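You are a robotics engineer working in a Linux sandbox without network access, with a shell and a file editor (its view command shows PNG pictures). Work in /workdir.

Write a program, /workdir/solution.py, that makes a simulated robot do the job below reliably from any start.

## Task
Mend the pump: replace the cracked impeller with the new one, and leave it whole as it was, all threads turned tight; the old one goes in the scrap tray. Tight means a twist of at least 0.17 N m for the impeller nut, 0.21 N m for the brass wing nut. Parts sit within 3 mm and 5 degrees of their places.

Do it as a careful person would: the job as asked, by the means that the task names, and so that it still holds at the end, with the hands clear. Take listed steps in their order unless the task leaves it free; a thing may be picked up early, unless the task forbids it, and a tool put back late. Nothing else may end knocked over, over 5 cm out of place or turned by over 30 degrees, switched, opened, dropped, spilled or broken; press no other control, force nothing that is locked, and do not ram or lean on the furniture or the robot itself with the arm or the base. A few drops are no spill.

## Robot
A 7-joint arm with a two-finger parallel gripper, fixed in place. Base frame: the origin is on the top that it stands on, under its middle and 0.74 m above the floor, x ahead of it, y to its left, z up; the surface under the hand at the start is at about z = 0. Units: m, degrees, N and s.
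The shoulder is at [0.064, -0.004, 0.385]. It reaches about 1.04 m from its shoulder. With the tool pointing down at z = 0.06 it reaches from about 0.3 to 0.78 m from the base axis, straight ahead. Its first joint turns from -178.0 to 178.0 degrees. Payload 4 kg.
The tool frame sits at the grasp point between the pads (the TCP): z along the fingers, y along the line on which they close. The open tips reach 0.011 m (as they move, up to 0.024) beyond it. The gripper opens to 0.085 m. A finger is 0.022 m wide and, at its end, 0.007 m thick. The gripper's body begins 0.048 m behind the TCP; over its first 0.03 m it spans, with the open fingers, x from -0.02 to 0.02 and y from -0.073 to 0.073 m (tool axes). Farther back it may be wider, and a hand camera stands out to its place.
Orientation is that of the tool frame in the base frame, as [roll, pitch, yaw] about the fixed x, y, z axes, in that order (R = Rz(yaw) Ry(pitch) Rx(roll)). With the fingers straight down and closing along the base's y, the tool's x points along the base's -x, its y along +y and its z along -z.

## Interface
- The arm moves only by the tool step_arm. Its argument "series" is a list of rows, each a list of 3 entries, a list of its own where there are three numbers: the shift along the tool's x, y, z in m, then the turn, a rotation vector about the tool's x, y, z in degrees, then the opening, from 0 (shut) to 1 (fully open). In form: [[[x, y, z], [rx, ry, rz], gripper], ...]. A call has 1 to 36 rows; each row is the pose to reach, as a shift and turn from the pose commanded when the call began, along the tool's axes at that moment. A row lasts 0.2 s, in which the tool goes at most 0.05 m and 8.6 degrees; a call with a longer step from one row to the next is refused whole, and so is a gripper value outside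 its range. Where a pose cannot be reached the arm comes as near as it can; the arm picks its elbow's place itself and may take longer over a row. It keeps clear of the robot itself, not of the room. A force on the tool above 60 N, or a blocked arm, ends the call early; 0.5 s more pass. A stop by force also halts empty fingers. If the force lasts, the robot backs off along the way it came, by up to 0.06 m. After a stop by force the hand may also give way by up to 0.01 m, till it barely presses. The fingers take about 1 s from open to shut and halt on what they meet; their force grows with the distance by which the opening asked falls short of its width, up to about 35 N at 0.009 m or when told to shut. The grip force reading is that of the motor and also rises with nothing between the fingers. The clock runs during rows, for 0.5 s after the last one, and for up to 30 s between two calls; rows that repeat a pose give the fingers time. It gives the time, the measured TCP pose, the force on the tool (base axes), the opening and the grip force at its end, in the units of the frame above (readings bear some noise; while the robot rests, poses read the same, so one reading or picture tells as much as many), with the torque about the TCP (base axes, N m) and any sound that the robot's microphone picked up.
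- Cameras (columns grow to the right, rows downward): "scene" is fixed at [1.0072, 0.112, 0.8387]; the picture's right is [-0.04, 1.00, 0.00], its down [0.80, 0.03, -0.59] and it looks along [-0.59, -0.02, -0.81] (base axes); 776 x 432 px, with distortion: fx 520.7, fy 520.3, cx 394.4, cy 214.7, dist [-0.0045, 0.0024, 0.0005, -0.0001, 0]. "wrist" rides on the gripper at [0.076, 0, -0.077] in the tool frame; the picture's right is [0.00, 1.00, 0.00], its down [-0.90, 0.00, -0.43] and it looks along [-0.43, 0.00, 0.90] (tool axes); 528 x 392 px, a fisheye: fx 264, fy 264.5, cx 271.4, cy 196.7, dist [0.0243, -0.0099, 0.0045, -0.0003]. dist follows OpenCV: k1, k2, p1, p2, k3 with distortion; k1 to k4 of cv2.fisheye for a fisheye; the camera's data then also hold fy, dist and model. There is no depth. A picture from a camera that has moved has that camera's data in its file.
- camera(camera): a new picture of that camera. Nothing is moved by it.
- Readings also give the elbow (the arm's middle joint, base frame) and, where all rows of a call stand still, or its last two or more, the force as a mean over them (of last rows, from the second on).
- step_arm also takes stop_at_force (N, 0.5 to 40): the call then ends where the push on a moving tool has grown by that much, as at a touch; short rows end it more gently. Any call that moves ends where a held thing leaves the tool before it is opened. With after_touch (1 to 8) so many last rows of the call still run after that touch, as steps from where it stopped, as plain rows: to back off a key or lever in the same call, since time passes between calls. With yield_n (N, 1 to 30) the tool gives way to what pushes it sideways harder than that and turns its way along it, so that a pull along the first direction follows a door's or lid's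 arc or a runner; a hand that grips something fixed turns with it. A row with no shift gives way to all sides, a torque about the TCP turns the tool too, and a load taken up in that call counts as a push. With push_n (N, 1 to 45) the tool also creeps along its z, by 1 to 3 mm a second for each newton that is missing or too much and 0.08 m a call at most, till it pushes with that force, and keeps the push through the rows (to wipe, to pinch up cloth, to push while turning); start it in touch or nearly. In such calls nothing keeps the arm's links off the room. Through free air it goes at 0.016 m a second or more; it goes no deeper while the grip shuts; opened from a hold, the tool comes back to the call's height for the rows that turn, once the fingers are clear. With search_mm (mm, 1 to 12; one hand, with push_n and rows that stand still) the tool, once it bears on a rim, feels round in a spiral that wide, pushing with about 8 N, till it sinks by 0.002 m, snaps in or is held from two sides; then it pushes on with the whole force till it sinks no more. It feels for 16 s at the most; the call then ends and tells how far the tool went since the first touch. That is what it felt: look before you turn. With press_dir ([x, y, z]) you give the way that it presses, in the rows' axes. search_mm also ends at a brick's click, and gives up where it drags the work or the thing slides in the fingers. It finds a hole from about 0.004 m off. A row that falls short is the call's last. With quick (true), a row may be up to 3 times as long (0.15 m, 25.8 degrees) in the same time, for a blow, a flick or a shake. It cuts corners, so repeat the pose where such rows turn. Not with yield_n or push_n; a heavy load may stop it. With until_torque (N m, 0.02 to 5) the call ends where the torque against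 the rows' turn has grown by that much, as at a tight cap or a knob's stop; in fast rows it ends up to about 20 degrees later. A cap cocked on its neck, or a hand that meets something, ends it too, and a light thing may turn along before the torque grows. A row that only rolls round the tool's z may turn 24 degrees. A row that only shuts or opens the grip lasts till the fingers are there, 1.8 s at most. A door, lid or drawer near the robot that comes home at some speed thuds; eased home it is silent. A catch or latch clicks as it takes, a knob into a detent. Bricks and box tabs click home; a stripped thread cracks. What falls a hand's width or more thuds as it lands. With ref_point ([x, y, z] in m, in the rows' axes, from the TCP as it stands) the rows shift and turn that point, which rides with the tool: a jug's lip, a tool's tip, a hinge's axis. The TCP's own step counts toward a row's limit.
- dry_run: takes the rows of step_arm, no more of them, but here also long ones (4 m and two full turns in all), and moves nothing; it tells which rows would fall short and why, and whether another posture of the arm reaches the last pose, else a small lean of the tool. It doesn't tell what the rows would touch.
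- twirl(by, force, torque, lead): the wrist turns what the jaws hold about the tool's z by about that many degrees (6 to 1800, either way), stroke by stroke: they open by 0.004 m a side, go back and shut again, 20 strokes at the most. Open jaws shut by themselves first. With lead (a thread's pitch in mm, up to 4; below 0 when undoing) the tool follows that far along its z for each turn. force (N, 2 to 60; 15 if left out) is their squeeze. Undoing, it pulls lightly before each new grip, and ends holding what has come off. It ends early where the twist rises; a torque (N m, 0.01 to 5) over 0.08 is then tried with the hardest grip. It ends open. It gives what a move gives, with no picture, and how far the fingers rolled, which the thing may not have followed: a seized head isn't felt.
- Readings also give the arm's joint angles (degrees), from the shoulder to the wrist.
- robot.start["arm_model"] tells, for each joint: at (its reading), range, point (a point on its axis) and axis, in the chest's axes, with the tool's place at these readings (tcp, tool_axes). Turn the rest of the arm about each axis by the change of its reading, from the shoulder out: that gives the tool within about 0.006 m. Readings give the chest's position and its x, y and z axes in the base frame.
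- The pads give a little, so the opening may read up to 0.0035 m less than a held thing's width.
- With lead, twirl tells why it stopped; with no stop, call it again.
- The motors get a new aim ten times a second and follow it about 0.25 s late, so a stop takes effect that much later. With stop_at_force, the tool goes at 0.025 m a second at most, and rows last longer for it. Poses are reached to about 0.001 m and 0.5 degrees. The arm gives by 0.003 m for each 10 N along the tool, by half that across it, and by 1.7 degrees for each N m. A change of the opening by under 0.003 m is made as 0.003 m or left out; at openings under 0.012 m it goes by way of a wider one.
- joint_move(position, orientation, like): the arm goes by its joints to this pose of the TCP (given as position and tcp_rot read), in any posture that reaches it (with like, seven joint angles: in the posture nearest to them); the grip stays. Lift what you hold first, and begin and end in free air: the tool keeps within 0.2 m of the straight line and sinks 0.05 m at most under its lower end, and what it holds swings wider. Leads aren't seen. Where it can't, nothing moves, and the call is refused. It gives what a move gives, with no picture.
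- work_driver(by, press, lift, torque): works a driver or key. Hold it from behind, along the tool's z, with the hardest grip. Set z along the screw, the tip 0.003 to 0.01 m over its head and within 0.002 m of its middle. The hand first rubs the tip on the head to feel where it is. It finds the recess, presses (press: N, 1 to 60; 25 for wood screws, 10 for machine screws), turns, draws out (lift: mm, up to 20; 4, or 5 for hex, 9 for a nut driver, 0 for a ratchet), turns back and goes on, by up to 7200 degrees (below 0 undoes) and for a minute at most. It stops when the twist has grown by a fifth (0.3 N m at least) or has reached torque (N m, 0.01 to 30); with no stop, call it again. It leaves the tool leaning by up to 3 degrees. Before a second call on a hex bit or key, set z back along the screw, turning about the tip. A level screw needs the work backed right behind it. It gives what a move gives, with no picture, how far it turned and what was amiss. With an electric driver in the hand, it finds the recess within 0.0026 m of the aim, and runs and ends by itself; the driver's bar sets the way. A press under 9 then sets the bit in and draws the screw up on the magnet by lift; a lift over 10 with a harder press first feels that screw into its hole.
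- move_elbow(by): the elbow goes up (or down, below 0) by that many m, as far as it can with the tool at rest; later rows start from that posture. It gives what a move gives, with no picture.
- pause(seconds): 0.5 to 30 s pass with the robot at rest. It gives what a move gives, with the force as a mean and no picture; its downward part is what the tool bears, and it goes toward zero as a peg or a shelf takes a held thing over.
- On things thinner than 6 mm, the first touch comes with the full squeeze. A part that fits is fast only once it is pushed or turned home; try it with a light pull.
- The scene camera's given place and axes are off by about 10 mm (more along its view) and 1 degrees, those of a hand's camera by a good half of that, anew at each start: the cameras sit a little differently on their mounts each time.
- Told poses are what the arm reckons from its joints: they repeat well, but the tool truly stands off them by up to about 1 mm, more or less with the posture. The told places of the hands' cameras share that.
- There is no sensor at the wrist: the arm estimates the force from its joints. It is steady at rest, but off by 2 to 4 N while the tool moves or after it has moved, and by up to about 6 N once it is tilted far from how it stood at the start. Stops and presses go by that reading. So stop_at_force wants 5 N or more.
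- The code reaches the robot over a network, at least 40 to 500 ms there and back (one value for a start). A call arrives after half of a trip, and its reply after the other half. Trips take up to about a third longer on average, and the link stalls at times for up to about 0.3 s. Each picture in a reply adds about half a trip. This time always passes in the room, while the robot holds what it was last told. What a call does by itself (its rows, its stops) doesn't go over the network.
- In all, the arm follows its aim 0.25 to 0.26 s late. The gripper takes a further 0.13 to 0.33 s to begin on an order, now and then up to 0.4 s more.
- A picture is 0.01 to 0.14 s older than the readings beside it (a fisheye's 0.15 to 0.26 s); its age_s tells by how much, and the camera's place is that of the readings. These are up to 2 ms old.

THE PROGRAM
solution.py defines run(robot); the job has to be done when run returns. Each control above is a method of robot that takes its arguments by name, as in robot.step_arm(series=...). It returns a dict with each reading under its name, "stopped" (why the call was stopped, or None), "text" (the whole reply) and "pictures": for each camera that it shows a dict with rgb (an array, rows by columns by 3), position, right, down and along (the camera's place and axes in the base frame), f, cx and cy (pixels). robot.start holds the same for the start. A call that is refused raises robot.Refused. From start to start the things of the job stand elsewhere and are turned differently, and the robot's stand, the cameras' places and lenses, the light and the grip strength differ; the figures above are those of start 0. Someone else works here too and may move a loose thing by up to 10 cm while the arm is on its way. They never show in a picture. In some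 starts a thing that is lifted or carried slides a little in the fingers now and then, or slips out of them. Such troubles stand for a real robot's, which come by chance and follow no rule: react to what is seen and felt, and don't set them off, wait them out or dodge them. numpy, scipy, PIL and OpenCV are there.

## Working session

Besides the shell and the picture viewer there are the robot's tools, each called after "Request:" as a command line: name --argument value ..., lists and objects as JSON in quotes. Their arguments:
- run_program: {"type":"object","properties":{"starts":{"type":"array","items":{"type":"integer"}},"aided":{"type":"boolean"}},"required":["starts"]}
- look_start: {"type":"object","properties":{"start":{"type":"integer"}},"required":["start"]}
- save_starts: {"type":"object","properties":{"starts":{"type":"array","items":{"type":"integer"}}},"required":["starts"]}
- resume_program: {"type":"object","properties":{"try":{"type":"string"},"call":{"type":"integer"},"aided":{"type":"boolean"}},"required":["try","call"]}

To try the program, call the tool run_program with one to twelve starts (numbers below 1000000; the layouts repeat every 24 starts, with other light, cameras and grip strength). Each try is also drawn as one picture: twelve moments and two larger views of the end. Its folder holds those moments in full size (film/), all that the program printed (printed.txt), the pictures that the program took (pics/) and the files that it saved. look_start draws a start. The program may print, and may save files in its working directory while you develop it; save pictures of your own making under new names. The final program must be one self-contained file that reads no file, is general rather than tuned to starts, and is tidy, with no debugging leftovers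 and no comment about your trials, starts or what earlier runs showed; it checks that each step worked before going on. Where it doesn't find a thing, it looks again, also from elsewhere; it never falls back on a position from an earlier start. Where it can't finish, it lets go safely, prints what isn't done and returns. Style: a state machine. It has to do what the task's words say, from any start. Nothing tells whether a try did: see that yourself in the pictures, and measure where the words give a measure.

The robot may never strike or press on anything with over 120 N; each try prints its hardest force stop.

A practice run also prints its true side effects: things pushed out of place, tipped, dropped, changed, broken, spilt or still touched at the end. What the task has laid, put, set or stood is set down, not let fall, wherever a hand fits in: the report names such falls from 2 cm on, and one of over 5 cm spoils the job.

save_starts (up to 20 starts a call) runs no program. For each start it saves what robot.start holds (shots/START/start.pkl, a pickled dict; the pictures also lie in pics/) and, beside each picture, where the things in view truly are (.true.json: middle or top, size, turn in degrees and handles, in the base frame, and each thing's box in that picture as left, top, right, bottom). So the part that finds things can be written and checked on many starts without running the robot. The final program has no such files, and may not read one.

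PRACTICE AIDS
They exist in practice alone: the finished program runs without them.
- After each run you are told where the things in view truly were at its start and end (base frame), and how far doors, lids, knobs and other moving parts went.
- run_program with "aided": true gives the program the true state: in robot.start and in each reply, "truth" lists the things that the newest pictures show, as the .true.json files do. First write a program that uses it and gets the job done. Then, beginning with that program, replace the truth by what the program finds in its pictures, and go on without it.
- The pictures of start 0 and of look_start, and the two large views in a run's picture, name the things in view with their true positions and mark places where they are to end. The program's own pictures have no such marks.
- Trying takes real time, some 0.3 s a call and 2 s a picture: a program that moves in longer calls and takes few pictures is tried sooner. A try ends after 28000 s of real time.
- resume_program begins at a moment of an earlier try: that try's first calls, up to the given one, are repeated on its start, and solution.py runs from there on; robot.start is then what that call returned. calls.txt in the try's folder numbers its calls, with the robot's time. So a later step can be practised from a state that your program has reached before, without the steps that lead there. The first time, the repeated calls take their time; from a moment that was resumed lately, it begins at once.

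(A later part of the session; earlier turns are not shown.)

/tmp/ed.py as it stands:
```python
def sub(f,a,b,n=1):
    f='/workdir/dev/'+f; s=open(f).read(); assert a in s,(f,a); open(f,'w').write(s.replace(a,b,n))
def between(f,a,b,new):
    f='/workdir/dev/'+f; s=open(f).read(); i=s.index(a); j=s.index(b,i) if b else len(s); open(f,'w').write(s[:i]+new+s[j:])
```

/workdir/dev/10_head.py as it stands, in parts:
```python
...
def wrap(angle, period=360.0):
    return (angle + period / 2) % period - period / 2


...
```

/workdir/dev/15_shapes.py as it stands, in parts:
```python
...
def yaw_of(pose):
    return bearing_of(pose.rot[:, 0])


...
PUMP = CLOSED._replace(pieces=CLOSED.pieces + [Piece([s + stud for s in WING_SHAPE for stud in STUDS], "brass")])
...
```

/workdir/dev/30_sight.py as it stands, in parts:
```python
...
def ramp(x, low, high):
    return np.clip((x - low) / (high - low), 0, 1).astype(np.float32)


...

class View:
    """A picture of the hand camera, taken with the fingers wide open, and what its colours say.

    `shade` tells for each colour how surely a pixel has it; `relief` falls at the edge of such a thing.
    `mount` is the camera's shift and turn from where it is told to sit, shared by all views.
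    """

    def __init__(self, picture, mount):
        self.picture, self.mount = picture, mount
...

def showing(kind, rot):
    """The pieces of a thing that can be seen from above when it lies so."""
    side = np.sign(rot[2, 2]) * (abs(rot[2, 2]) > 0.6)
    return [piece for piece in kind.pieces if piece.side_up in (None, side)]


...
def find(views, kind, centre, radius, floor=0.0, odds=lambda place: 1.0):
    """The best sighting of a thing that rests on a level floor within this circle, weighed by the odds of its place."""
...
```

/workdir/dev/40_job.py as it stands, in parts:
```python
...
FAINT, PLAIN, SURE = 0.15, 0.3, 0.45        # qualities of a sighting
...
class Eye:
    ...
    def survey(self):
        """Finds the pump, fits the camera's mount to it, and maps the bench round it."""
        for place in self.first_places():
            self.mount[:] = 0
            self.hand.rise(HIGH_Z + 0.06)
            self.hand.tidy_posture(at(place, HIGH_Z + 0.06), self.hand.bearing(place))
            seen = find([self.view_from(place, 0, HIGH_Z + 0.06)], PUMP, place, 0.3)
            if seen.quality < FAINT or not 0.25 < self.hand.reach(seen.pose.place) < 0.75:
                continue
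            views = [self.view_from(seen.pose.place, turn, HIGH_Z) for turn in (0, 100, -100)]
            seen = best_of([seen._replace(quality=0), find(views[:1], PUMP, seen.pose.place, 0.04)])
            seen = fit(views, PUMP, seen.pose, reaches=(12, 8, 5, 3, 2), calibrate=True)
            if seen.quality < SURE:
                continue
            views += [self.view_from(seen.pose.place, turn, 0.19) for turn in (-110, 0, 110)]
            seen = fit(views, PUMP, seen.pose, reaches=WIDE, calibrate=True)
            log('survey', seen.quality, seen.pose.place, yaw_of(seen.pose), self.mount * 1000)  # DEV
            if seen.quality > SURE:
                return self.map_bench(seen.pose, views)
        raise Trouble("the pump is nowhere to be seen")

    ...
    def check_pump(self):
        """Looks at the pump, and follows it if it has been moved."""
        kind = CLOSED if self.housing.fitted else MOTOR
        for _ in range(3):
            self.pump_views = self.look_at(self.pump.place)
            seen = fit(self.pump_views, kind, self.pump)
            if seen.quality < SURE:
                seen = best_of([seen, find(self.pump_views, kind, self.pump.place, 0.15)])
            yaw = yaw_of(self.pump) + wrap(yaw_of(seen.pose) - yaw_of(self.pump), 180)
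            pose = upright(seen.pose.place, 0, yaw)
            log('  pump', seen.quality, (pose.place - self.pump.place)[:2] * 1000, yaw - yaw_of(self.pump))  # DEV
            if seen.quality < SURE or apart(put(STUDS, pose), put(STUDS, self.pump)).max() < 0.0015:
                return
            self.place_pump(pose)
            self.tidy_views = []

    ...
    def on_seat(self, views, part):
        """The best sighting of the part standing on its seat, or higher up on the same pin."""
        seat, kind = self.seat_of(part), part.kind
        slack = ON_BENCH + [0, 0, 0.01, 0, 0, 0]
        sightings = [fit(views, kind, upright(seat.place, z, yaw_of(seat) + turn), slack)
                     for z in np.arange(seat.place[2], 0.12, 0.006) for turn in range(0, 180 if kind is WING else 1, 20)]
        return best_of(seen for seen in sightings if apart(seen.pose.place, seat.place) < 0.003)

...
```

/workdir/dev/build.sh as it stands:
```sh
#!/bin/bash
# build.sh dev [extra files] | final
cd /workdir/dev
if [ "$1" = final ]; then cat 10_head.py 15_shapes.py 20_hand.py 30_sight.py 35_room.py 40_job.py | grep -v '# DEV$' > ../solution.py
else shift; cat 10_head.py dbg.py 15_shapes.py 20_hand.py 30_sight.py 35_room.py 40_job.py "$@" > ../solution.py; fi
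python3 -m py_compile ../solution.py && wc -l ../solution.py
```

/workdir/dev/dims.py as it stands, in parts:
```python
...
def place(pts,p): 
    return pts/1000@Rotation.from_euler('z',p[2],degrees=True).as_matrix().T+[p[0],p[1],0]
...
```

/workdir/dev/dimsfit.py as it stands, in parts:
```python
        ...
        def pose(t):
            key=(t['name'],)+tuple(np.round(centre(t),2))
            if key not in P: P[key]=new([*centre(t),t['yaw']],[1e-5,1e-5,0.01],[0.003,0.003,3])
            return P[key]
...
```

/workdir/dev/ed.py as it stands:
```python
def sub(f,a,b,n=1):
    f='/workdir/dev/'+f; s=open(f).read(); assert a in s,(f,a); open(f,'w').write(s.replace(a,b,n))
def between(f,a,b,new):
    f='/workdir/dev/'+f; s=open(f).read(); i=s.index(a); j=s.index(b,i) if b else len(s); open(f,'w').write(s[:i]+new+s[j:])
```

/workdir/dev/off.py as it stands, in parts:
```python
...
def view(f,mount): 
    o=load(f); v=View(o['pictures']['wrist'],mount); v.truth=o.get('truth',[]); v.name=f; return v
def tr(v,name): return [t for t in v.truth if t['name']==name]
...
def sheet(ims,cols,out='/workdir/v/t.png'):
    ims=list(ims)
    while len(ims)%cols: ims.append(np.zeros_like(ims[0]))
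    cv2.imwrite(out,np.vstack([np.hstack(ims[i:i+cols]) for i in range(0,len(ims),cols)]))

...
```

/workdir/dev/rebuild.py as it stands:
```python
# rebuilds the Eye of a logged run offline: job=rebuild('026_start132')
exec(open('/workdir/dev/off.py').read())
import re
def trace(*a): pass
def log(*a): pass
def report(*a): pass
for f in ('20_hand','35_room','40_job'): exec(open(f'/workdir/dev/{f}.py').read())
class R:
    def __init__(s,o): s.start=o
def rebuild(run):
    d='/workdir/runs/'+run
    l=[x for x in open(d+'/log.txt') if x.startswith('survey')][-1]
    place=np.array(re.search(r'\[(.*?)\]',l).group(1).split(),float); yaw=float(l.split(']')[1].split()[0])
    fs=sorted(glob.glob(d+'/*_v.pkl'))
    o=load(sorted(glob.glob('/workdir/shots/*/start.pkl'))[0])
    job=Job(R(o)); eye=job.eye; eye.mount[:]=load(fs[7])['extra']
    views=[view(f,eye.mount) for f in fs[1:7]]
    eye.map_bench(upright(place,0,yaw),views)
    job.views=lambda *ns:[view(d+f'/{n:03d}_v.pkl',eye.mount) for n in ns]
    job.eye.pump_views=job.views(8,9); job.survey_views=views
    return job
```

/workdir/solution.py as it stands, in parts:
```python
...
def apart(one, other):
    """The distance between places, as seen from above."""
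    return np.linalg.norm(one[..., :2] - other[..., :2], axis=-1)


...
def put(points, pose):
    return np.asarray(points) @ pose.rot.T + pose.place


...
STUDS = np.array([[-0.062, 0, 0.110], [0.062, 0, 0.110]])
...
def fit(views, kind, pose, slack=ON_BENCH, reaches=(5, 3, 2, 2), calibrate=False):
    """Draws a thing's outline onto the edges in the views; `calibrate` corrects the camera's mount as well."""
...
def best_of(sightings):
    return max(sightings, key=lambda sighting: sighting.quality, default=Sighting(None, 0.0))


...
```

View /workdir/v/t.png

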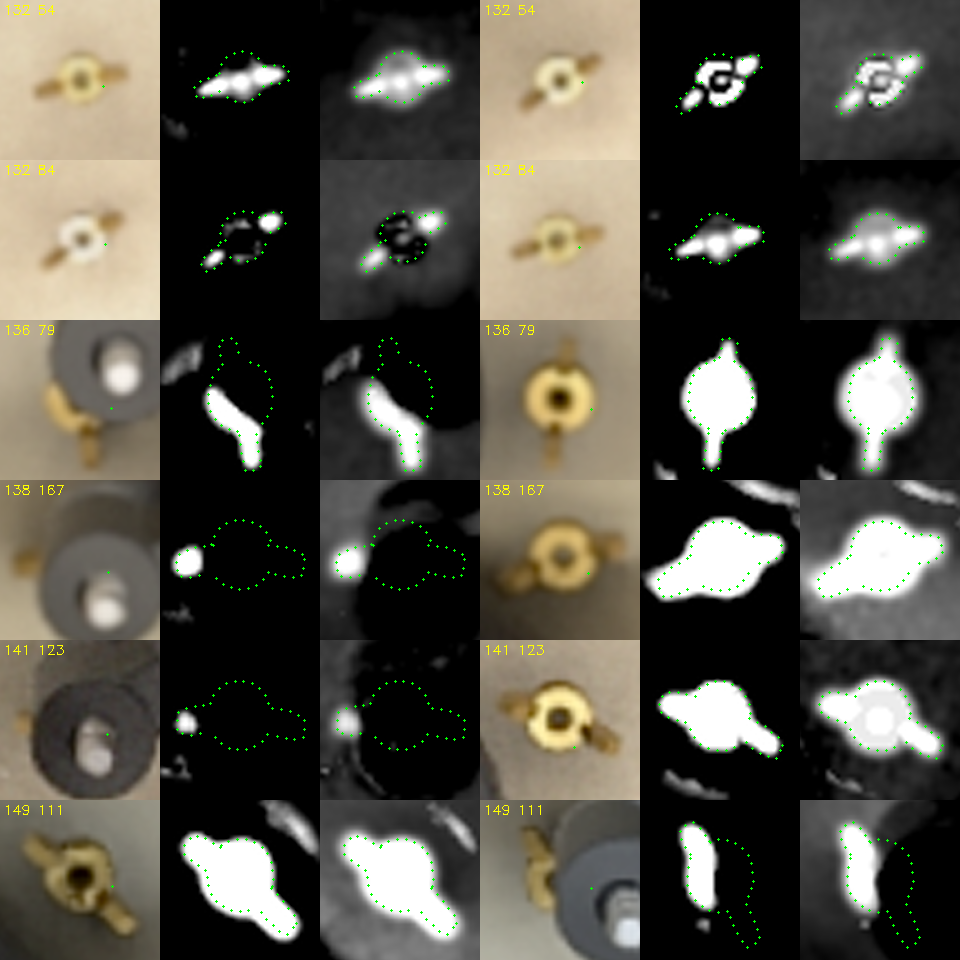

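```bash
cd /workdir/dev && cat > t_s.py <<'EOF'
# wings on their studs: quality, yaw and height against truth
exec(open('/workdir/dev/rebuild.py').read())
out=[]
for d in sorted(glob.glob('/workdir/runs/02[456]_*')):
    try: job=rebuild(d.split('/')[-1])
    except Exception as e: continue
    eye=job.eye; vs=eye.pump_views
    if abs(vs[0].place[2]-vs[1].place[2])>.01: vs=job.views(9,10)
    for w in job.wings:
        s=eye.on_seat(vs,w); t=min(tr(vs[1],'brass wing nut'),key=lambda t:np.linalg.norm(np.array(t['centre'])-w.pose.place))
        out.append((s.quality,abs(wrap(yaw_of(s.pose)-t['yaw'],180)),1000*(s.pose.place[2]-.11)) if s.pose else (0,99,99))
o=np.array(out); print(len(o),'q',np.percentile(o[:,0],[0,5,25,50]).round(2),'yaw',np.percentile(o[:,1],[50,90,100]).round(1),'z',np.percentile(o[:,2],[0,50,100]).round(1))
EOF
cp 30_sight.py /tmp/30_b.py
python3 - <<'EOF'
exec(open('/workdir/dev/ed.py').read())
between('30_sight.py','''        glint = ramp(green - local''','''        self.shade = {''','''        glint = ramp(green - ndimage.grey_dilation(ndimage.grey_opening(green, 11), 15), 0.02, 0.08)
        glint *= ndimage.grey_dilation(cv2.blur(brass, (3, 3)), 19)
''')
EOF
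cp 30_sight.py /tmp/30_c.py
for v in /tmp/dev_bak1/30_sight.py /tmp/30_b.py /tmp/30_c.py; do if [ $v = /tmp/dev_bak1/30_sight.py ]; then python3 - <<'EOF'
a=open('/tmp/dev_bak1/30_sight.py').read(); b=open('/tmp/30_c.py').read()
open('/tmp/30_a.py','w').write(b[:b.index('class View')]+a[a.index('class View'):a.index('def showing')]+b[b.index('def showing'):])
EOF
v=/tmp/30_a.py; fi; cp $v 30_sight.py; echo $v; (OMP_NUM_THREADS=1 python3 t_w.py & OMP_NUM_THREADS=1 python3 t_s.py; wait); done
```

```text
/tmp/30_a.py
start132 54 q0.22 e0.0 t0->0 | start132 84 q0.20 e0.0 t0->0 | start136 79 q0.36 e0.1 t0->0 | start136 81 q0.34 e0.0 t0->0 | start138 143 q0.36 e0.4 t0->0 | start138 167 q0.26 e0.2 t0->0 | start141 123 q0.21 e0.1 t0->0 | start149 17 q0.42 e0.0 t0->0 | start149 111 q0.41 e0.0 t0->0 | 
upright 86 [0.2  0.34 0.62 0.71] lying 26 [0.55 0.62 0.73 0.79]
54 q [0.07 0.08 0.73 0.77] yaw [ 0.9  1.9 86.2] z [-13.4  -0.9  -0. ]
/tmp/30_b.py
start132 54 q0.37 e0.6 t0->0 | start132 84 q0.21 e1.2 t0->0 | start136 79 q0.35 e0.1 t0->0 | start136 81 q0.34 e0.0 t0->0 | start138 167 q0.26 e0.2 t0->0 | start141 123 q0.26 e0.1 t0->0 | start149 111 q0.41 e0.0 t0->0 | 
upright 86 [0.21 0.36 0.7  0.74] lying 26 [0.53 0.58 0.76 0.8 ]
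54 q [0.13 0.16 0.71 0.74] yaw [ 1.6  3.  52.7] z [-13.6  -1.1   1. ]
/tmp/30_c.py
start132 54 q0.38 e0.4 t0->0 | start132 84 q0.31 e0.1 t0->0 | start136 79 q0.35 e0.0 t0->0 | start136 81 q0.35 e0.2 t0->0 | start138 167 q0.26 e0.2 t0->0 | start141 123 q0.26 e0.1 t0->0 | 
upright 86 [0.26 0.35 0.7  0.74] lying 26 [0.56 0.62 0.76 0.8 ]
54 q [0.09 0.12 0.73 0.78] yaw [ 1.   2.6 80.7] z [-13.1  -0.9   0.1]
```

```bash
cd /workdir/dev && sed -i 's/^o=np.array(out); print/print([(d[-12:]) for d,q in zip(np.repeat(sorted(glob.glob("\/workdir\/runs\/02[456]_*")),2),out) if q[0]<.5])\no=np.array(out); print/' t_s.py && (OMP_NUM_THREADS=1 python3 t_s.py & OMP_NUM_THREADS=1 python3 t_re.py 'runs/025_*' 'cracked impeller' | tail -8; wait); head -c 700 ../runs/025_start132/log.txt; ls ../runs/025_start132 | head -12 | tr '\n' ' '
```

```text
cracked impeller 12 min [0.77 0.78] p10 [0.79 0.78] mean [0.82 0.83]
['025_start132', '025_start132', '026_start132', '026_start132']
54 q [0.09 0.12 0.73 0.78] yaw [ 1.   2.6 80.7] z [-13.1  -0.9   0.1]
== survey wing nut 0.0
survey 0.5883 [0.3216 0.4909 0.    ] 88.8851 [ 7.2569  0.2574  1.668  -5.0582  0.6803  9.9185]
== next_step wing nut 61.7
  pump 0.6277 [0.2087 0.0398] -0.0339
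== strip wing nut 72.6
  grasp wing nut [0.3204 0.4287 0.1442] 28.9584
  down 0.0006 [0.3316 0.3409 0.0345] 0.0
  look wing nut [0.3322 0.341 ] 0.6395 0.0
  found#16 wing nut [0.3335 0.3426 0.01  ] tilt 0 q0.64  ERR [-0.  2.  0.] yaw 0 truetilt 0
== next_step wing nut 213.8
  pump 0.6643 [0.079  0.5424] 0.0052
== strip wing nut 222.0
  grasp wing nut [0.3233 0.5524 0.1442] 25.0022
  down 0.0008 [0.2516 0.6209 0.0345] 0.0
  look wing nut [0.2518 0.6216] 0.8427 0.0
  found#20 wing nut [0.2523 0.6225 0.01  ] tilt 0001_v.pkl 002_v.pkl 003_v.pkl 004_v.pkl 005_v.pkl 006_v.pkl 007_v.pkl 008_v.pkl 009_v.pkl 010_v.pkl 011_v.pkl 012_v.pkl 
```

```bash
cd /workdir/dev && for d in ../runs/02[456]_*; do echo -n "$(basename $d | cut -c5-) $(grep -m1 '^survey' $d/log.txt | cut -d' ' -f2) t=$(grep -m1 'next_step' $d/log.txt | awk '{print $NF}') minpump=$(grep '^  pump' $d/log.txt | awk '{print $2}' | sort -n | head -1); "; done; cat > /tmp/t.py <<'EOF'
exec(open('/workdir/dev/off.py').read())
ims=[]
for d in ('025_start132','026_start132'):
  d='/workdir/runs/'+d
  mount=np.zeros(6); vs=[view(d+f'/{n:03d}_v.pkl',mount) for n in range(1,7)]
  print([v.place.round(2) for v in vs])
  for v in vs[:6]: ims.append(cv2.resize(v.picture['rgb'][...,::-1],None,fx=.6,fy=.6))
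sheet(ims,6)
EOF
python3 /tmp/t.py
```

```text
start1 0.6578 t=38.0 minpump=0.5602; start5 0.663 t=36.3 minpump=0.5545; start8 0.6619 t=36.9 minpump=0.556; start120 0.6718 t=38.0 minpump=0.5806; start122 0.6225 t=39.5 minpump=0.5473; start123 0.68 t=36.3 minpump=0.5694; start124 0.6497 t=40.1 minpump=0.5487; start126 0.6646 t=44.4 minpump=0.5785; start127 0.6821 t=36.5 minpump=0.5803; start129 0.6432 t=37.8 minpump=0.5675; start130 0.6448 t=37.5 minpump=0.5507; start131 0.6895 t=34.8 minpump=0.5921; start132 0.5883 t=61.7 minpump=0.5105; start133 0.6564 t=37.8 minpump=0.577; start134 0.6714 t=35.8 minpump=0.5742; start132 0.5951 t=61.0 minpump=0.5221; start135 0.679 t=37.0 minpump=0.5566; start136 0.6162 t=38.3 minpump=0.577; start137 0.6897 t=40.8 minpump=0.5211; start138 0.6099 t=35.5 minpump=0.482; start139 0.6724 t=35.8 minpump=0.4779; start140 0.6407 t=43.3 minpump=0.6887; start141 0.6499 t=40.4 minpump=0.4599; start142 0.6777 t=44.2 minpump=0.4471; start143 0.6652 t=37.2 minpump=0.5324; start145 0.6752 t=36.5 minpump=0.5448; start149 0.6897 t=36.8 minpump=0.5088; [array([0.35, 0.36, 0.46]), array([0.35, 0.6 , 0.4 ]), array([0.24, 0.55, 0.4 ]), array([0.38, 0.48, 0.4 ]), array([0.62, 0.  , 0.46]), array([0.49, 0.36, 0.46])]
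[array([0.35, 0.36, 0.46]), array([0.35, 0.6 , 0.4 ]), array([0.24, 0.55, 0.4 ]), array([0.38, 0.48, 0.4 ]), array([0.62, 0.  , 0.46]), array([0.49, 0.36, 0.46])]
```

View /workdir/v/t.png

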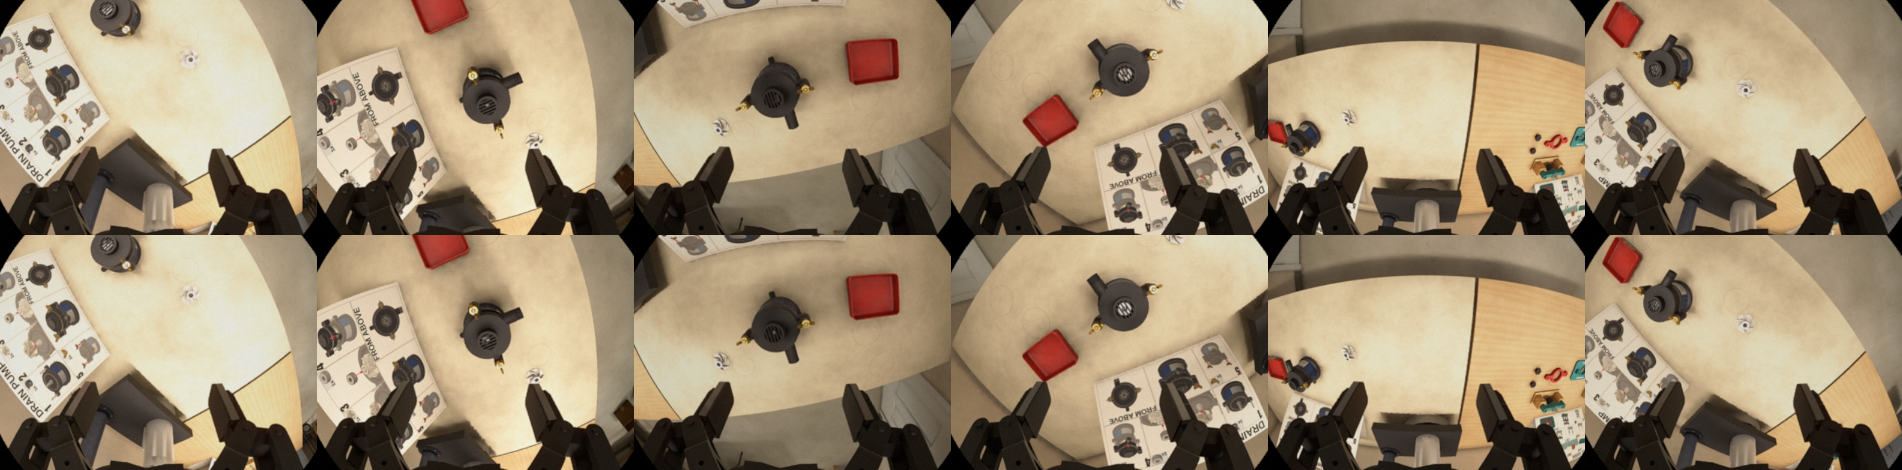

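```bash
cd /workdir/dev && cat > /tmp/t.py <<'EOF'
exec(open('/workdir/dev/off.py').read())
d='/workdir/runs/025_start132'
mount=np.zeros(6); vs=[view(d+f'/{n:03d}_v.pkl',mount) for n in range(1,7)]
s=find(vs[:1],PUMP,np.array([.3,.3,0]),.3); print(s.quality,s.pose.place,yaw_of(s.pose))
for r in (.04,.1):
  for v in vs[1:4]:
    mount[:]=0
    t=find([v],PUMP,s.pose.place,r); print(r,t.quality,t.pose and (t.pose.place,yaw_of(t.pose)),end=' -> ')
    if t.pose: t=fit(vs[1:4],PUMP,t.pose,reaches=(12,8,5,3,2),calibrate=True); print(t.quality,t.pose.place,yaw_of(t.pose),(mount*1000).round())
    else: print()
mount[:]=0
t=find(vs[1:4],PUMP,s.pose.place,.1); print(t.quality,t.pose.place,yaw_of(t.pose));t=fit(vs[1:4],PUMP,t.pose,reaches=(12,8,5,3,2),calibrate=True); print(t.quality,t.pose.place,yaw_of(t.pose),(mount*1000).round())
EOF
python3 /tmp/t.py
```

```text
0.15813425 [0.31390079 0.52732189 0.        ] 102.4619645695701
0.04 0.0 None -> 
0.04 0.0 None -> 
0.04 0.61665666 (array([3.28519711e-01, 4.96113573e-01, 1.38777878e-17]), np.float64(89.49448362748953)) -> 0.6043443 [3.21621958e-01 4.90903412e-01 1.38777878e-17] 89.46405731928186 [ 7.  2.  2. -1.  4.  0.]
0.1 0.56936806 (array([0.3149286 , 0.49672551, 0.        ]), np.float64(89.39838013705167)) -> 0.6047263 [0.32159719 0.49090161 0.        ] 89.43527018870334 [ 7.  2.  2. -1.  4.  1.]
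0.1 0.61225915 (array([0.31706456, 0.48342738, 0.        ]), np.float64(89.38085745640214)) -> 0.6041793 [0.32159783 0.49090048 0.        ] 89.43542774523596 [ 7.  2.  2. -1.  4.  1.]
0.1 0.61666423 (array([3.28519911e-01, 4.96113091e-01, 1.38777878e-17]), np.float64(89.49461603828502)) -> 0.6043465 [3.21622156e-01 4.90903089e-01 1.38777878e-17] 89.46390389267349 [ 7.  2.  2. -1.  4.  0.]
0.21423122 [0.32847479 0.49605726 0.        ] 89.56688852231315
0.6041622 [0.32161939 0.49090596 0.        ] 89.46352748452443 [ 7.  2.  2. -1.  4.  0.]
```

```bash
cd /workdir/dev && python3 - <<'EOF'
exec(open('/workdir/dev/ed.py').read())
sub('40_job.py','''            seen = best_of([seen._replace(quality=0), find(views[:1], PUMP, seen.pose.place, 0.04)])
''','''            seen = best_of([seen] + [find([view], PUMP, seen.pose.place, 0.1) for view in views])
''')
sub('40_job.py','''            if seen.quality < SURE or apart(put(STUDS''','''            if seen.quality < PLAIN or apart(put(STUDS''')
EOF
./build.sh dev stage.py && cd .. && python3 - <<'EOF'
import ast,re
src=open('/workdir/solution.py').read()
print([ (i+1,len(l)) for i,l in enumerate(src.split('\n')) if len(l)>122 and 'DEV' not in l])
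EOF
```

```text
1572 ../solution.py
[(59, 174), (60, 136), (62, 239), (70, 131), (78, 155), (79, 133), (422, 123), (939, 124), (945, 129)]
```

Request:
run_program --starts '[150,151,152,153,154,155,156,157,158,159,160,161]' --aided true

```text
start 150: the program ran to its end; ended at 2787 s after 935 calls; force stops 0; side effects: none; picture: runs/027_start150/film.png
truly, at the start (base frame, m): impeller middle [0.455, -0.136, 0.013], turned 37.0 degrees; pump housing middle [0.551, 0.142, 0.104], turned 45.0 degrees; impeller nut middle [0.539, 0.154, 0.116], turned 45.0 degrees; brass wing nut middle [0.495, 0.11, 0.12], turned 45.0 degrees; brass wing nut middle [0.583, 0.198, 0.12], turned 45.0 degrees; scrap tray inside top [0.712, 0.334, 0.004], turned 41.0 degrees; pump motor middle [0.533, 0.16, 0.061], turned 45.0 degrees; drain pump leaflet middle [0.316, 0.376, 0.133], turned 44.0 degrees
truly, at the end (base frame, m): pump housing middle [0.552, 0.142, 0.104], turned 45.0 degrees; impeller nut middle [0.539, 0.155, 0.116], turned -132.0 degrees; brass wing nut middle [0.495, 0.111, 0.12], turned -67.0 degrees; brass wing nut middle [0.583, 0.198, 0.12], turned -61.0 degrees; cracked impeller middle [0.719, 0.338, 0.017], turned 57.0 degrees; scrap tray inside top [0.716, 0.338, 0.004], turned 41.0 degrees; pump motor middle [0.534, 0.16, 0.061], turned 45.0 degrees; drain pump leaflet middle [0.316, 0.376, 0.133], turned 44.0 degrees; scrap tray middle [0.716, 0.338, 0.016], turned 41.0 degrees
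The pump is mended and tight; the cracked impeller is in the scrap tray.

start 151: the program ran to its end; ended at 3015 s after 971 calls; force stops 0; side effects: none; picture: runs/027_start151/film.png
truly, at the start (base frame, m): impeller middle [0.428, -0.069, 0.013], turned -74.0 degrees; pump housing middle [0.551, 0.142, 0.104], turned 45.0 degrees; impeller nut middle [0.539, 0.154, 0.116], turned 45.0 degrees; brass wing nut middle [0.495, 0.11, 0.12], turned 45.0 degrees; brass wing nut middle [0.583, 0.198, 0.12], turned 45.0 degrees; scrap tray inside top [0.712, 0.334, 0.004], turned 41.0 degrees; drain pump leaflet middle [0.358, 0.353, 0.133], turned 64.0 degrees
truly, at the end (base frame, m): pump housing middle [0.552, 0.142, 0.104], turned 45.0 degrees; impeller nut middle [0.539, 0.154, 0.116], turned 24.0 degrees; brass wing nut middle [0.495, 0.111, 0.12], turned -67.0 degrees; brass wing nut middle [0.583, 0.198, 0.12], turned 116.0 degrees; cracked impeller middle [0.713, 0.336, 0.017], turned 57.0 degrees; scrap tray inside top [0.712, 0.334, 0.004], turned 41.0 degrees; pump motor middle [0.533, 0.16, 0.061], turned 45.0 degrees; drain pump leaflet middle [0.346, 0.362, 0.133], turned 59.0 degrees; scrap tray middle [0.712, 0.334, 0.016], turned 41.0 degrees
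The pump is mended and tight; the cracked impeller is in the scrap tray.

start 152: the program ran to its end; ended at 1819 s after 582 calls; force stops 0; side effects: none; picture: runs/027_start152/film.png
truly, at the start (base frame, m): impeller middle [0.14, -0.22, 0.013], turned 28.0 degrees; pump housing middle [0.49, -0.289, 0.104], turned 0.0 degrees; impeller nut middle [0.49, -0.272, 0.116], turned 0.0 degrees; brass wing nut middle [0.428, -0.272, 0.12], turned 0.0 degrees; brass wing nut middle [0.552, -0.272, 0.12], turned 0.0 degrees; scrap tray inside top [0.74, -0.267, 0.004], turned -4.0 degrees; drain pump leaflet middle [0.588, 0.045, 0.133], turned -5.0 degrees
truly, at the end (base frame, m): pump housing middle [0.49, -0.289, 0.104], turned 0.0 degrees; impeller nut middle [0.49, -0.272, 0.116], turned -57.0 degrees; brass wing nut middle [0.428, -0.272, 0.12], turned 69.0 degrees; brass wing nut middle [0.552, -0.272, 0.12], turned -100.0 degrees; cracked impeller middle [0.742, -0.267, 0.017], turned 9.0 degrees; scrap tray inside top [0.74, -0.267, 0.004], turned -4.0 degrees; pump motor middle [0.49, -0.264, 0.061], turned 0.0 degrees; scrap tray middle [0.74, -0.267, 0.016], turned -4.0 degrees; drain pump leaflet middle [0.588, 0.045, 0.133], turned -5.0 degrees
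The pump is mended and tight; the cracked impeller is in the scrap tray.

start 153: the program ran to its end; ended at 2164 s after 798 calls; force stops 0; side effects: none; picture: runs/027_start153/film.png
truly, at the start (base frame, m): impeller middle [0.416, 0.327, 0.013], turned -69.0 degrees; pump housing middle [0.289, 0.39, 0.104], turned 90.0 degrees; impeller nut middle [0.272, 0.39, 0.116], turned 90.0 degrees; brass wing nut middle [0.272, 0.328, 0.12], turned 90.0 degrees; brass wing nut middle [0.272, 0.452, 0.12], turned 90.0 degrees; scrap tray inside top [0.293, 0.549, 0.004], turned -3.0 degrees; pump motor middle [0.264, 0.39, 0.061], turned 90.0 degrees; scrap tray middle [0.293, 0.549, 0.016], turned -3.0 degrees; drain pump leaflet middle [-0.026, 0.465, 0.133], turned 94.0 degrees
truly, at the end (base frame, m): pump housing middle [0.289, 0.391, 0.104], turned 90.0 degrees; impeller nut middle [0.272, 0.39, 0.116], turned 35.0 degrees; brass wing nut middle [0.272, 0.328, 0.12], turned -31.0 degrees; brass wing nut middle [0.227, 0.488, 0.007], turned -105.0 degrees; cracked impeller middle [0.292, 0.553, 0.017], turned 95.0 degrees; scrap tray inside top [0.292, 0.554, 0.004], turned -6.0 degrees; pump motor middle [0.264, 0.39, 0.061], turned 90.0 degrees; scrap tray middle [0.292, 0.554, 0.016], turned -6.0 degrees; drain pump leaflet middle [-0.026, 0.465, 0.133], turned 94.0 degrees
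Not done: build the wing nut

start 154: the program ran to its end; ended at 429 s after 150 calls; force stops 0; side effects: none; picture: runs/027_start154/film.png
truly, at the start (base frame, m): impeller middle [0.357, -0.112, 0.013], turned -14.0 degrees; pump housing middle [0.49, -0.089, 0.104], turned 0.0 degrees; impeller nut middle [0.49, -0.072, 0.116], turned 0.0 degrees; brass wing nut middle [0.428, -0.072, 0.12], turned 0.0 degrees; brass wing nut middle [0.552, -0.072, 0.12], turned 0.0 degrees; scrap tray inside top [0.74, -0.067, 0.004], turned -4.0 degrees; drain pump leaflet middle [0.361, 0.295, 0.133], turned -8.0 degrees
truly, at the end (base frame, m): impeller middle [0.357, -0.112, 0.013], turned -14.0 degrees; pump housing middle [0.49, -0.089, 0.104], turned 0.0 degrees; impeller nut middle [0.49, -0.072, 0.116], turned 0.0 degrees; brass wing nut middle [0.436, -0.036, 0.011], turned 55.0 degrees; brass wing nut middle [0.552, -0.072, 0.12], turned 0.0 degrees; scrap tray inside top [0.74, -0.067, 0.004], turned -4.0 degrees; pump motor middle [0.49, -0.064, 0.061], turned 0.0 degrees; drain pump leaflet middle [0.361, 0.295, 0.133], turned -8.0 degrees; scrap tray middle [0.74, -0.067, 0.016], turned -4.0 degrees
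Not done: strip the wing nut, strip the wing nut, strip the housing, strip the impeller nut, scrap the cracked impeller, build the new impeller, build the impeller nut, build the housing, build the wing nut, build the wing nut

start 155: the program ran to its end; ended at 414 s after 145 calls; force stops 0; side effects: none; picture: runs/027_start155/film.png
truly, at the start (base frame, m): impeller middle [0.335, 0.332, 0.013], turned 126.0 degrees; pump housing middle [0.289, 0.49, 0.104], turned 90.0 degrees; impeller nut middle [0.272, 0.49, 0.116], turned 90.0 degrees; brass wing nut middle [0.272, 0.428, 0.12], turned 90.0 degrees; brass wing nut middle [0.272, 0.552, 0.12], turned 90.0 degrees; scrap tray inside top [0.267, 0.74, 0.004], turned 86.0 degrees; pump motor middle [0.264, 0.49, 0.061], turned 90.0 degrees
truly, at the end (base frame, m): impeller middle [0.335, 0.332, 0.013], turned 126.0 degrees; pump housing middle [0.289, 0.49, 0.104], turned 90.0 degrees; impeller nut middle [0.272, 0.49, 0.116], turned 90.0 degrees; brass wing nut middle [0.274, 0.421, 0.007], turned -9.0 degrees; brass wing nut middle [0.272, 0.552, 0.12], turned 90.0 degrees; scrap tray inside top [0.267, 0.74, 0.004], turned 86.0 degrees; pump motor middle [0.264, 0.49, 0.061], turned 90.0 degrees; drain pump leaflet middle [-0.056, 0.463, 0.133], turned 106.0 degrees; scrap tray middle [0.267, 0.74, 0.016], turned 86.0 degrees
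Not done: strip the wing nut, strip the wing nut, strip the housing, strip the impeller nut, scrap the cracked impeller, build the new impeller, build the impeller nut, build the housing, build the wing nut, build the wing nut

start 156: the program ran to its end; ended at 766 s after 239 calls; force stops 0; side effects: none; picture: runs/027_start156/film.png
truly, at the start (base frame, m): impeller middle [0.395, 0.276, 0.013], turned -121.0 degrees; pump housing middle [0.339, 0.49, 0.104], turned 90.0 degrees; impeller nut middle [0.322, 0.49, 0.116], turned 90.0 degrees; brass wing nut middle [0.322, 0.428, 0.12], turned 90.0 degrees; brass wing nut middle [0.322, 0.552, 0.12], turned 90.0 degrees; scrap tray inside top [0.317, 0.74, 0.004], turned 86.0 degrees; pump motor middle [0.314, 0.49, 0.061], turned 90.0 degrees
truly, at the end (base frame, m): impeller middle [0.395, 0.276, 0.013], turned -121.0 degrees; pump housing middle [0.34, 0.49, 0.104], turned 90.0 degrees; impeller nut middle [0.322, 0.49, 0.116], turned 90.0 degrees; brass wing nut middle [0.221, 0.315, 0.01], turned 120.0 degrees; brass wing nut middle [0.354, 0.55, 0.007], turned -152.0 degrees; scrap tray inside top [0.317, 0.74, 0.004], turned 86.0 degrees; pump motor middle [0.314, 0.49, 0.061], turned 90.0 degrees; scrap tray middle [0.317, 0.74, 0.016], turned 86.0 degrees; drain pump leaflet middle [0.032, 0.511, 0.133], turned 78.0 degrees
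Not done: strip the wing nut, strip the housing, strip the impeller nut, scrap the cracked impeller, build the new impeller, build the impeller nut, build the housing, build the wing nut, build the wing nut

start 157: the program ran to its end; ended at 1865 s after 698 calls; force stops 0; side effects: none; picture: runs/027_start157/film.png
truly, at the start (base frame, m): impeller middle [0.533, -0.053, 0.013], turned 16.0 degrees; pump housing middle [0.551, 0.142, 0.104], turned 45.0 degrees; brass wing nut middle [0.495, 0.11, 0.12], turned 45.0 degrees; brass wing nut middle [0.583, 0.198, 0.12], turned 45.0 degrees; scrap tray inside top [0.712, 0.334, 0.004], turned 41.0 degrees; drain pump leaflet middle [0.287, 0.323, 0.133], turned 56.0 degrees
truly, at the end (base frame, m): impeller middle [0.541, 0.157, 0.097], turned -72.0 degrees; pump housing middle [0.699, 0.112, 0.026], turned 42.0 degrees; impeller nut middle [0.47, 0.142, 0.012], turned -70.0 degrees; brass wing nut middle [0.668, -0.017, 0.01], turned -90.0 degrees; brass wing nut middle [0.548, 0.305, 0.01], turned -148.0 degrees; cracked impeller middle [0.713, 0.335, 0.017], turned -123.0 degrees; scrap tray inside top [0.712, 0.334, 0.004], turned 41.0 degrees; pump motor middle [0.535, 0.162, 0.061], turned 49.0 degrees; drain pump leaflet middle [0.287, 0.323, 0.133], turned 56.0 degrees; scrap tray middle [0.712, 0.334, 0.016], turned 41.0 degrees
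Not done: build the impeller nut, build the housing, build the wing nut, build the wing nut

start 158: the program ran to its end; ended at 1038 s after 335 calls; force stops 0; side effects: none; picture: runs/027_start158/film.png
truly, at the start (base frame, m): impeller middle [0.44, 0.432, 0.013], turned -152.0 degrees; pump housing middle [0.339, 0.49, 0.104], turned 90.0 degrees; impeller nut middle [0.322, 0.49, 0.116], turned 90.0 degrees; brass wing nut middle [0.322, 0.428, 0.12], turned 90.0 degrees; brass wing nut middle [0.322, 0.552, 0.12], turned 90.0 degrees; scrap tray inside top [0.317, 0.74, 0.004], turned 86.0 degrees; pump motor middle [0.314, 0.49, 0.061], turned 90.0 degrees
truly, at the end (base frame, m): impeller middle [0.44, 0.432, 0.013], turned -152.0 degrees; pump housing middle [0.323, 0.416, 0.064], turned 11.0 degrees; impeller nut middle [0.322, 0.49, 0.116], turned 90.0 degrees; brass wing nut middle [0.233, 0.599, 0.01], turned -76.0 degrees; cracked impeller middle [0.322, 0.49, 0.097], turned 90.0 degrees; scrap tray inside top [0.317, 0.74, 0.004], turned 86.0 degrees; drain pump leaflet middle [0.002, 0.617, 0.133], turned 101.0 degrees; scrap tray middle [0.317, 0.74, 0.016], turned 86.0 degrees; pump motor middle [0.314, 0.49, 0.061], turned 90.0 degrees
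Not done: strip the housing, strip the impeller nut, scrap the cracked impeller, build the new impeller, build the impeller nut, build the housing, build the wing nut, build the wing nut

start 159: the program ran to its end; ended at 1681 s after 571 calls; force stops 0; side effects: none; picture: runs/027_start159/film.png
truly, at the start (base frame, m): impeller middle [0.375, 0.239, 0.013], turned 48.0 degrees; pump housing middle [0.339, 0.49, 0.104], turned 90.0 degrees; impeller nut middle [0.322, 0.49, 0.116], turned 90.0 degrees; brass wing nut middle [0.322, 0.428, 0.12], turned 90.0 degrees; brass wing nut middle [0.322, 0.552, 0.12], turned 90.0 degrees; scrap tray inside top [0.317, 0.74, 0.004], turned 86.0 degrees; pump motor middle [0.314, 0.49, 0.061], turned 90.0 degrees
truly, at the end (base frame, m): pump housing middle [0.339, 0.49, 0.104], turned 90.0 degrees; impeller nut middle [0.322, 0.49, 0.116], turned -137.0 degrees; brass wing nut middle [0.322, 0.428, 0.12], turned -30.0 degrees; brass wing nut middle [0.322, 0.552, 0.12], turned -23.0 degrees; cracked impeller middle [0.32, 0.746, 0.017], turned 41.0 degrees; scrap tray inside top [0.317, 0.74, 0.004], turned 86.0 degrees; pump motor middle [0.314, 0.49, 0.061], turned 90.0 degrees; drain pump leaflet middle [-0.002, 0.457, 0.133], turned 73.0 degrees; scrap tray middle [0.317, 0.74, 0.016], turned 86.0 degrees
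The pump is mended and tight; the cracked impeller is in the scrap tray.

start 160: the program ran to its end; ended at 1435 s after 516 calls; force stops 0; side effects: none; picture: runs/027_start160/film.png
truly, at the start (base frame, m): impeller middle [0.312, 0.223, 0.013], turned 92.0 degrees; pump housing middle [0.49, 0.111, 0.104], turned 0.0 degrees; impeller nut middle [0.49, 0.128, 0.116], turned 0.0 degrees; brass wing nut middle [0.428, 0.128, 0.12], turned 0.0 degrees; brass wing nut middle [0.552, 0.128, 0.12], turned 0.0 degrees; scrap tray inside top [0.74, 0.133, 0.004], turned -4.0 degrees; pump motor middle [0.49, 0.136, 0.061], turned 0.0 degrees; drain pump leaflet middle [0.571, 0.405, 0.133], turned -3.0 degrees; scrap tray middle [0.74, 0.133, 0.016], turned -4.0 degrees
truly, at the end (base frame, m): impeller middle [0.285, 0.233, 0.013], turned 84.0 degrees; pump housing middle [0.495, -0.039, 0.026], turned -21.0 degrees; impeller nut middle [0.66, 0.01, 0.008], turned 18.0 degrees; brass wing nut middle [0.378, -0.051, 0.01], turned -8.0 degrees; brass wing nut middle [0.598, 0.046, 0.01], turned -86.0 degrees; cracked impeller middle [0.74, 0.132, 0.017], turned -19.0 degrees; scrap tray inside top [0.74, 0.133, 0.004], turned -4.0 degrees; scrap tray middle [0.74, 0.133, 0.016], turned -4.0 degrees; pump motor middle [0.49, 0.136, 0.061], turned 0.0 degrees; drain pump leaflet middle [0.571, 0.405, 0.133], turned -3.0 degrees
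Not done: build the new impeller, build the impeller nut, build the housing, build the wing nut, build the wing nut

start 161: the program ran to its end; ended at 560 s after 171 calls; force stops 0; side effects: none; picture: runs/027_start161/film.png
truly, at the start (base frame, m): impeller middle [0.754, 0.035, 0.013], turned -89.0 degrees; pump housing middle [0.551, 0.142, 0.104], turned 45.0 degrees; impeller nut middle [0.539, 0.154, 0.116], turned 45.0 degrees; brass wing nut middle [0.495, 0.11, 0.12], turned 45.0 degrees; brass wing nut middle [0.583, 0.198, 0.12], turned 45.0 degrees; scrap tray inside top [0.712, 0.334, 0.004], turned 41.0 degrees; drain pump leaflet middle [0.31, 0.328, 0.133], turned 65.0 degrees; pump motor middle [0.533, 0.16, 0.061], turned 45.0 degrees
truly, at the end (base frame, m): impeller middle [0.754, 0.035, 0.013], turned -89.0 degrees; pump housing middle [0.551, 0.142, 0.104], turned 45.0 degrees; impeller nut middle [0.539, 0.154, 0.116], turned 45.0 degrees; brass wing nut middle [0.548, 0.002, 0.01], turned -29.0 degrees; brass wing nut middle [0.614, 0.168, 0.007], turned 82.0 degrees; scrap tray inside top [0.712, 0.334, 0.004], turned 41.0 degrees; pump motor middle [0.533, 0.16, 0.061], turned 45.0 degrees; scrap tray middle [0.712, 0.334, 0.016], turned 41.0 degrees; drain pump leaflet middle [0.31, 0.328, 0.133], turned 65.0 degrees
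Not done: strip the wing nut, strip the housing, strip the impeller nut, scrap the cracked impeller, build the new impeller, build the impeller nut, build the housing, build the wing nut, build the wing nut
```

```bash
cd /workdir/dev && python3 brief.py ../runs/027_start15[0-9] ../runs/027_start16* | cut -c1-900
```

```text
start150 | | 
  DROP wing nut 0.0619 #17:t90 #19:t90 R-45>0/19 #21:t90 R0>60/29 . | 
  DROP housing 0.0433 #45:t180(BAD 7mm t144)q0.32 #63:t180(BAD 7mm t144)q0.43 R0>0/25 !the fingers missed the housing 787.5 #81:t180(BAD 7mm t144)q0.44 #99:t180(BAD 7mm t144)q0.44 R30>30/25 !the fingers missed the housing 1034.9 #101:t159 #103:t159 R-15>0/25 #105:t180 R0>0/25 #107:t180 R-45>90/25 . | 
  DROP nut 0.0849 #137:t90(BAD 4mm t90)q0.42 #139:t90 R15>-45/24 !something is in the way of the fingers 1558.2 #141:t90q0.49 #143:t90 R0>60/24 #145:t90 R-30>60/24 !the move ended early: the held thing left the tool 1656.8 #147:t90 #149:t90 R30>-45/24 . | !the fingers missed the impeller nut 1917.2 . | 
  DROP housing 0.1078 #185:t11 #187:t11 R-15>0/44 !the move ended early: the held thing left the tool 2197.8 . | 
  DROP wing nut 0.0744 . R-30>-30/31 . | |
start151 | 
  DROP wing nut 0.0621 #13:t90 #15:t90 R-30>0/19 #17:t90 R0>60/29 !the fingers missed the wing nut 296.2 . | !the move ended early: the held thing left the tool 498.5 #33:t0/z125F . | | 
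  DROP nut 0.0546 #47:t180 #49:t180 R0>60/24 #51:t180 R60>-30/24 #53:t90 R-30>60/24 . | 
  DROP cracked impeller 0.0254 #65:t138/z93 #67:t138/z94 R-30>60/56 . | !the move ended early: the held thing left the tool 1262.4 #99:t141q0.42 #101:t141 R-45>60/56 !something is in the way of the fingers 1425.7 #115:t141q0.44 #117:t141 R60>-45/56 . | !the move ended early: the held thing left the tool 1731.5 #147:t90q0.41 #149:t90(BAD 4mm t90) R-15>60/24 #151:t90 R0>60/24 . | 
  DROP housing 0.0901 #165:t180 #167:t180 SHOVE #169:t180 SHOVE #171:t180 R0>0/25 !the fingers missed the housing 2331.8 #175:t180 #177:t180 R0>0/25 #179:t180 R0>0/25 #181:t180 R-45>90/25 . | |
start152 | 
  DROP wing nut 0.0619 #13:t90 #15:t90 R0>60/29 !the wing nut slipped out of the fingers 234.2 #19:t122 #21:t122 R60>-45/31 . | 
  DROP wing nut 0.066 . | | 
  DROP nut 0.0566 #49:t180 #51:t180 R60>-30/24 #53:t90 R-15>60/24 . | R-15>-15/23 . | 
  DROP housing 0.1219 . | 
  DROP wing nut 0.0791 . R-15>-15/4 . | |
start153 | | 
  DROP wing nut 0.0614 #17:t122 #19:t122 R-30>60/31 . | 
  DROP housing 0.0414 #31:t180 #33:t180 R-45>90/25 . | 
  DROP nut 0.0637 #43:t180 #45:t180 R0>60/24 #47:t180 R60>-30/24 #55:t90 R-15>60/24 #57:t180 R60>-30/24 !the move ended early: the held thing left the tool 947.5 . | 
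  DROP cracked impeller 0.0703 . | 
  DROP nut 0.0357 #95:t180 #97:t180 R60>-30/24 #99:t90 R-15>60/24 . | 
  DROP housing 0.1147 #111:t13 #113:t13 R15>0/44 !the move ended early: the held thing left the tool 1556.1 . | 
  DROP wing nut 0.062 #131:t122 #133:t122 R-45>60/31 !the move ended early: the held thing left the tool 1748.8 . | 
  DROP wing nut 0.062 #151:t90 #153:t90 SHOVE #157:t90 !the fingers cannot get at the wing nut 2058.5 #159:t90 #161:t90 !the fingers cannot get at the wing nut 2077.9 #163:t90 #165:t90 !the fingers cannot get at the wing nut 2097.1 #167:t90 #169:t90 !the fingers cannot get at the wing nut 2115.7 #171:t90 #173:t90 !the fingers cannot get at the wing nut 2135.8 #175:t90 #177:t90 !the fingers cannot get at the wing nut 2155.4
start154 | 
  DROP wing nut 0.0619 #13:t122(BAD 4mm t70) #17:t122(BAD 4mm t70) !the fingers cannot get at the wing nut 219.8 #21:t122(BAD 4mm t70) #25:t122(BAD 4mm t70) !the fingers cannot get at the wing nut 259.8 #29:t122(BAD 4mm t70) #33:t122(BAD 4mm t70) !the fingers cannot get at the wing nut 298.3 #37:t122(BAD 4mm t70) #41:t122(BAD 4mm t70) !the fingers cannot get at the wing nut 336.3 #45:t122(BAD 4mm t70) #49:t122(BAD 4mm t70) !the fingers cannot get at the wing nut 382.7 #53:t122(BAD 4mm t70) #57:t122(BAD 4mm t70) !the fingers cannot get at the wing nut 421.1
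start155 | 
  DROP wing nut 0.062 #13:t122 #17:t122 !the fingers cannot get at the wing nut 215.6 #21:t122 #25:t122 !the fingers cannot get at the wing nut 254.6 #29:t122 #33:t122 !the fingers cannot get at the wing nut 292.3 #37:t122 #41:t122 !the fingers cannot get at the wing nut 329.9 #45:t122 #49:t122 !the fingers cannot get at the wing nut 366.4 #53:t122 #57:t122 !the fingers cannot get at the wing nut 405.2
start156 | 
  DROP wing nut 0.062 #13:t122 #15:t122 R-30>60/31 !the move ended early: the held thing left the tool 247.0 #17:t90 #19:t90 R0>60/29 . | 
  DROP wing nut 0.0624 #31:t90 #35:t90 !the fingers cannot get at the wing nut 545.9 #39:t90 #43:t90 !the fingers cannot get at the wing nut 588.3 #47:t90 #51:t90 !the fingers cannot get at the wing nut 630.8 #55:t90 #59:t90 !the fingers cannot get at the wing nut 672.5 #63:t90 #67:t90 !the fingers cannot get at the wing nut 714.6 #71:t90 #75:t90 !the fingers cannot get at the wing nut 757.6
start157 | 
  DROP wing nut 0.0667 #13:t180 #15:t180 R45>0/31 #17:t90 R0>60/29 !the move ended early: the held thing left the tool 274.1 #21:t180 #23:t180 R-30>60/16 . | | 
  DROP nut 0.0596 #45:t12/z86(BAD 3mm t163) #47:t13/z86(BAD 3mm t163) R0>-15/24 #49:t180 R60>-30/24 #51:t90 R-15>60/24 !the move ended early: the held thing left the tool 863.6 #63:t90q0.47 #65:t90 R-15>60/24 #67:t90 R-30>60/24 !the move ended early: the held thing left the tool 1026.4 #83:t90(BAD 4mm t90)q0.40 #85:t90 R-15>60/24 #87:t180 R60>-30/24 #89:t90 R-15>60/24 #91:t90 R-30>60/24 . | 
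  DROP cracked impeller 0.0825 #103:t180 #105:t180 R15>-15/56 #107:t180 R-45>75/56 . | 
  DROP new impeller 0.0161 . | 
  DROP nut 0.0465 #139:t90 #141:t90 !the fingers cannot get at the impeller nut 1765.3 #143:t90 #145:t90 !the fingers cannot get at the impeller nut 1783.8 #147:t90 #149:t90 !the fingers cannot get at the impeller nut 1802.1 #151:t90 #153:t90 !the fingers cannot get at the impeller nut 1820.7 #155:t90 #157:t90 !the fingers cannot get at the impeller nut 1839.0 #159:t90 #161:t90 !the fingers cannot get at the impeller nut 1857.2
start158 | 
  DROP wing nut 0.062 #13:t90 #15:t90 R-30>0/19 #17:t90 R0>60/29 !the fingers missed the wing nut 297.3 . | | 
  DROP housing 0.0727 !the housing is nowhere to be seen 623.0 !the housing is nowhere to be seen 704.7 !the housing is nowhere to be seen 788.1 !the housing is nowhere to be seen 870.1 !the housing is nowhere to be seen 951.8 !the housing is nowhere to be seen 1032.3
start159 | | 
  DROP wing nut 0.0797 #17:t90 #19:t90 R0>60/29 . | 
  DROP cracked impeller 0.0257 #39:t22/z100 #41:t22/z100 R0>15/23 . | 
  DROP nut 0.0699 . R-15>-15/24 . | 
  DROP housing 0.09 . | 
  DROP wing nut 0.062 . |
start160 | 
  DROP wing nut 0.0622 . R-15>-15/4 !the move ended early: the held thing left the tool 233.9 #19:t122 #21:t122 R-30>60/31 . | 
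  DROP wing nut 0.0619 . R60>60/4 . | 
  DROP housing 0.1048 #45:t12 #47:t12 R15>0/44 . | 
  DROP nut 0.0326 #59:t90 #61:t90 R15>0/15 #63:t90 R0>0/24 #65:t90 R0>60/24 . | 
  DROP new impeller 0.0207 !the new impeller is nowhere to be seen 1169.5 !the new impeller is nowhere to be seen 1217.9 !the new impeller is nowhere to be seen 1267.6 !the new impeller is nowhere to be seen 1324.4 !the new impeller is nowhere to be seen 1381.7 !the new impeller is nowhere to be seen 1430.2
start161 | 
  DROP wing nut 0.0621 #13:t122 #15:t122 R-45>60/31 . | 
  DROP wing nut 0.0618 #27:t90 #29:t90 !the fingers cannot get at the wing nut 450.3 #31:t90 #33:t90 !the fingers cannot get at the wing nut 470.6 #35:t90 #37:t90 !the fingers cannot get at the wing nut 491.2 #39:t90 #41:t90 !the fingers cannot get at the wing nut 511.0 #43:t90 #45:t90 !the fingers cannot get at the wing nut 531.5 #47:t90 #49:t90 !the fingers cannot get at the wing nut 551.0
```

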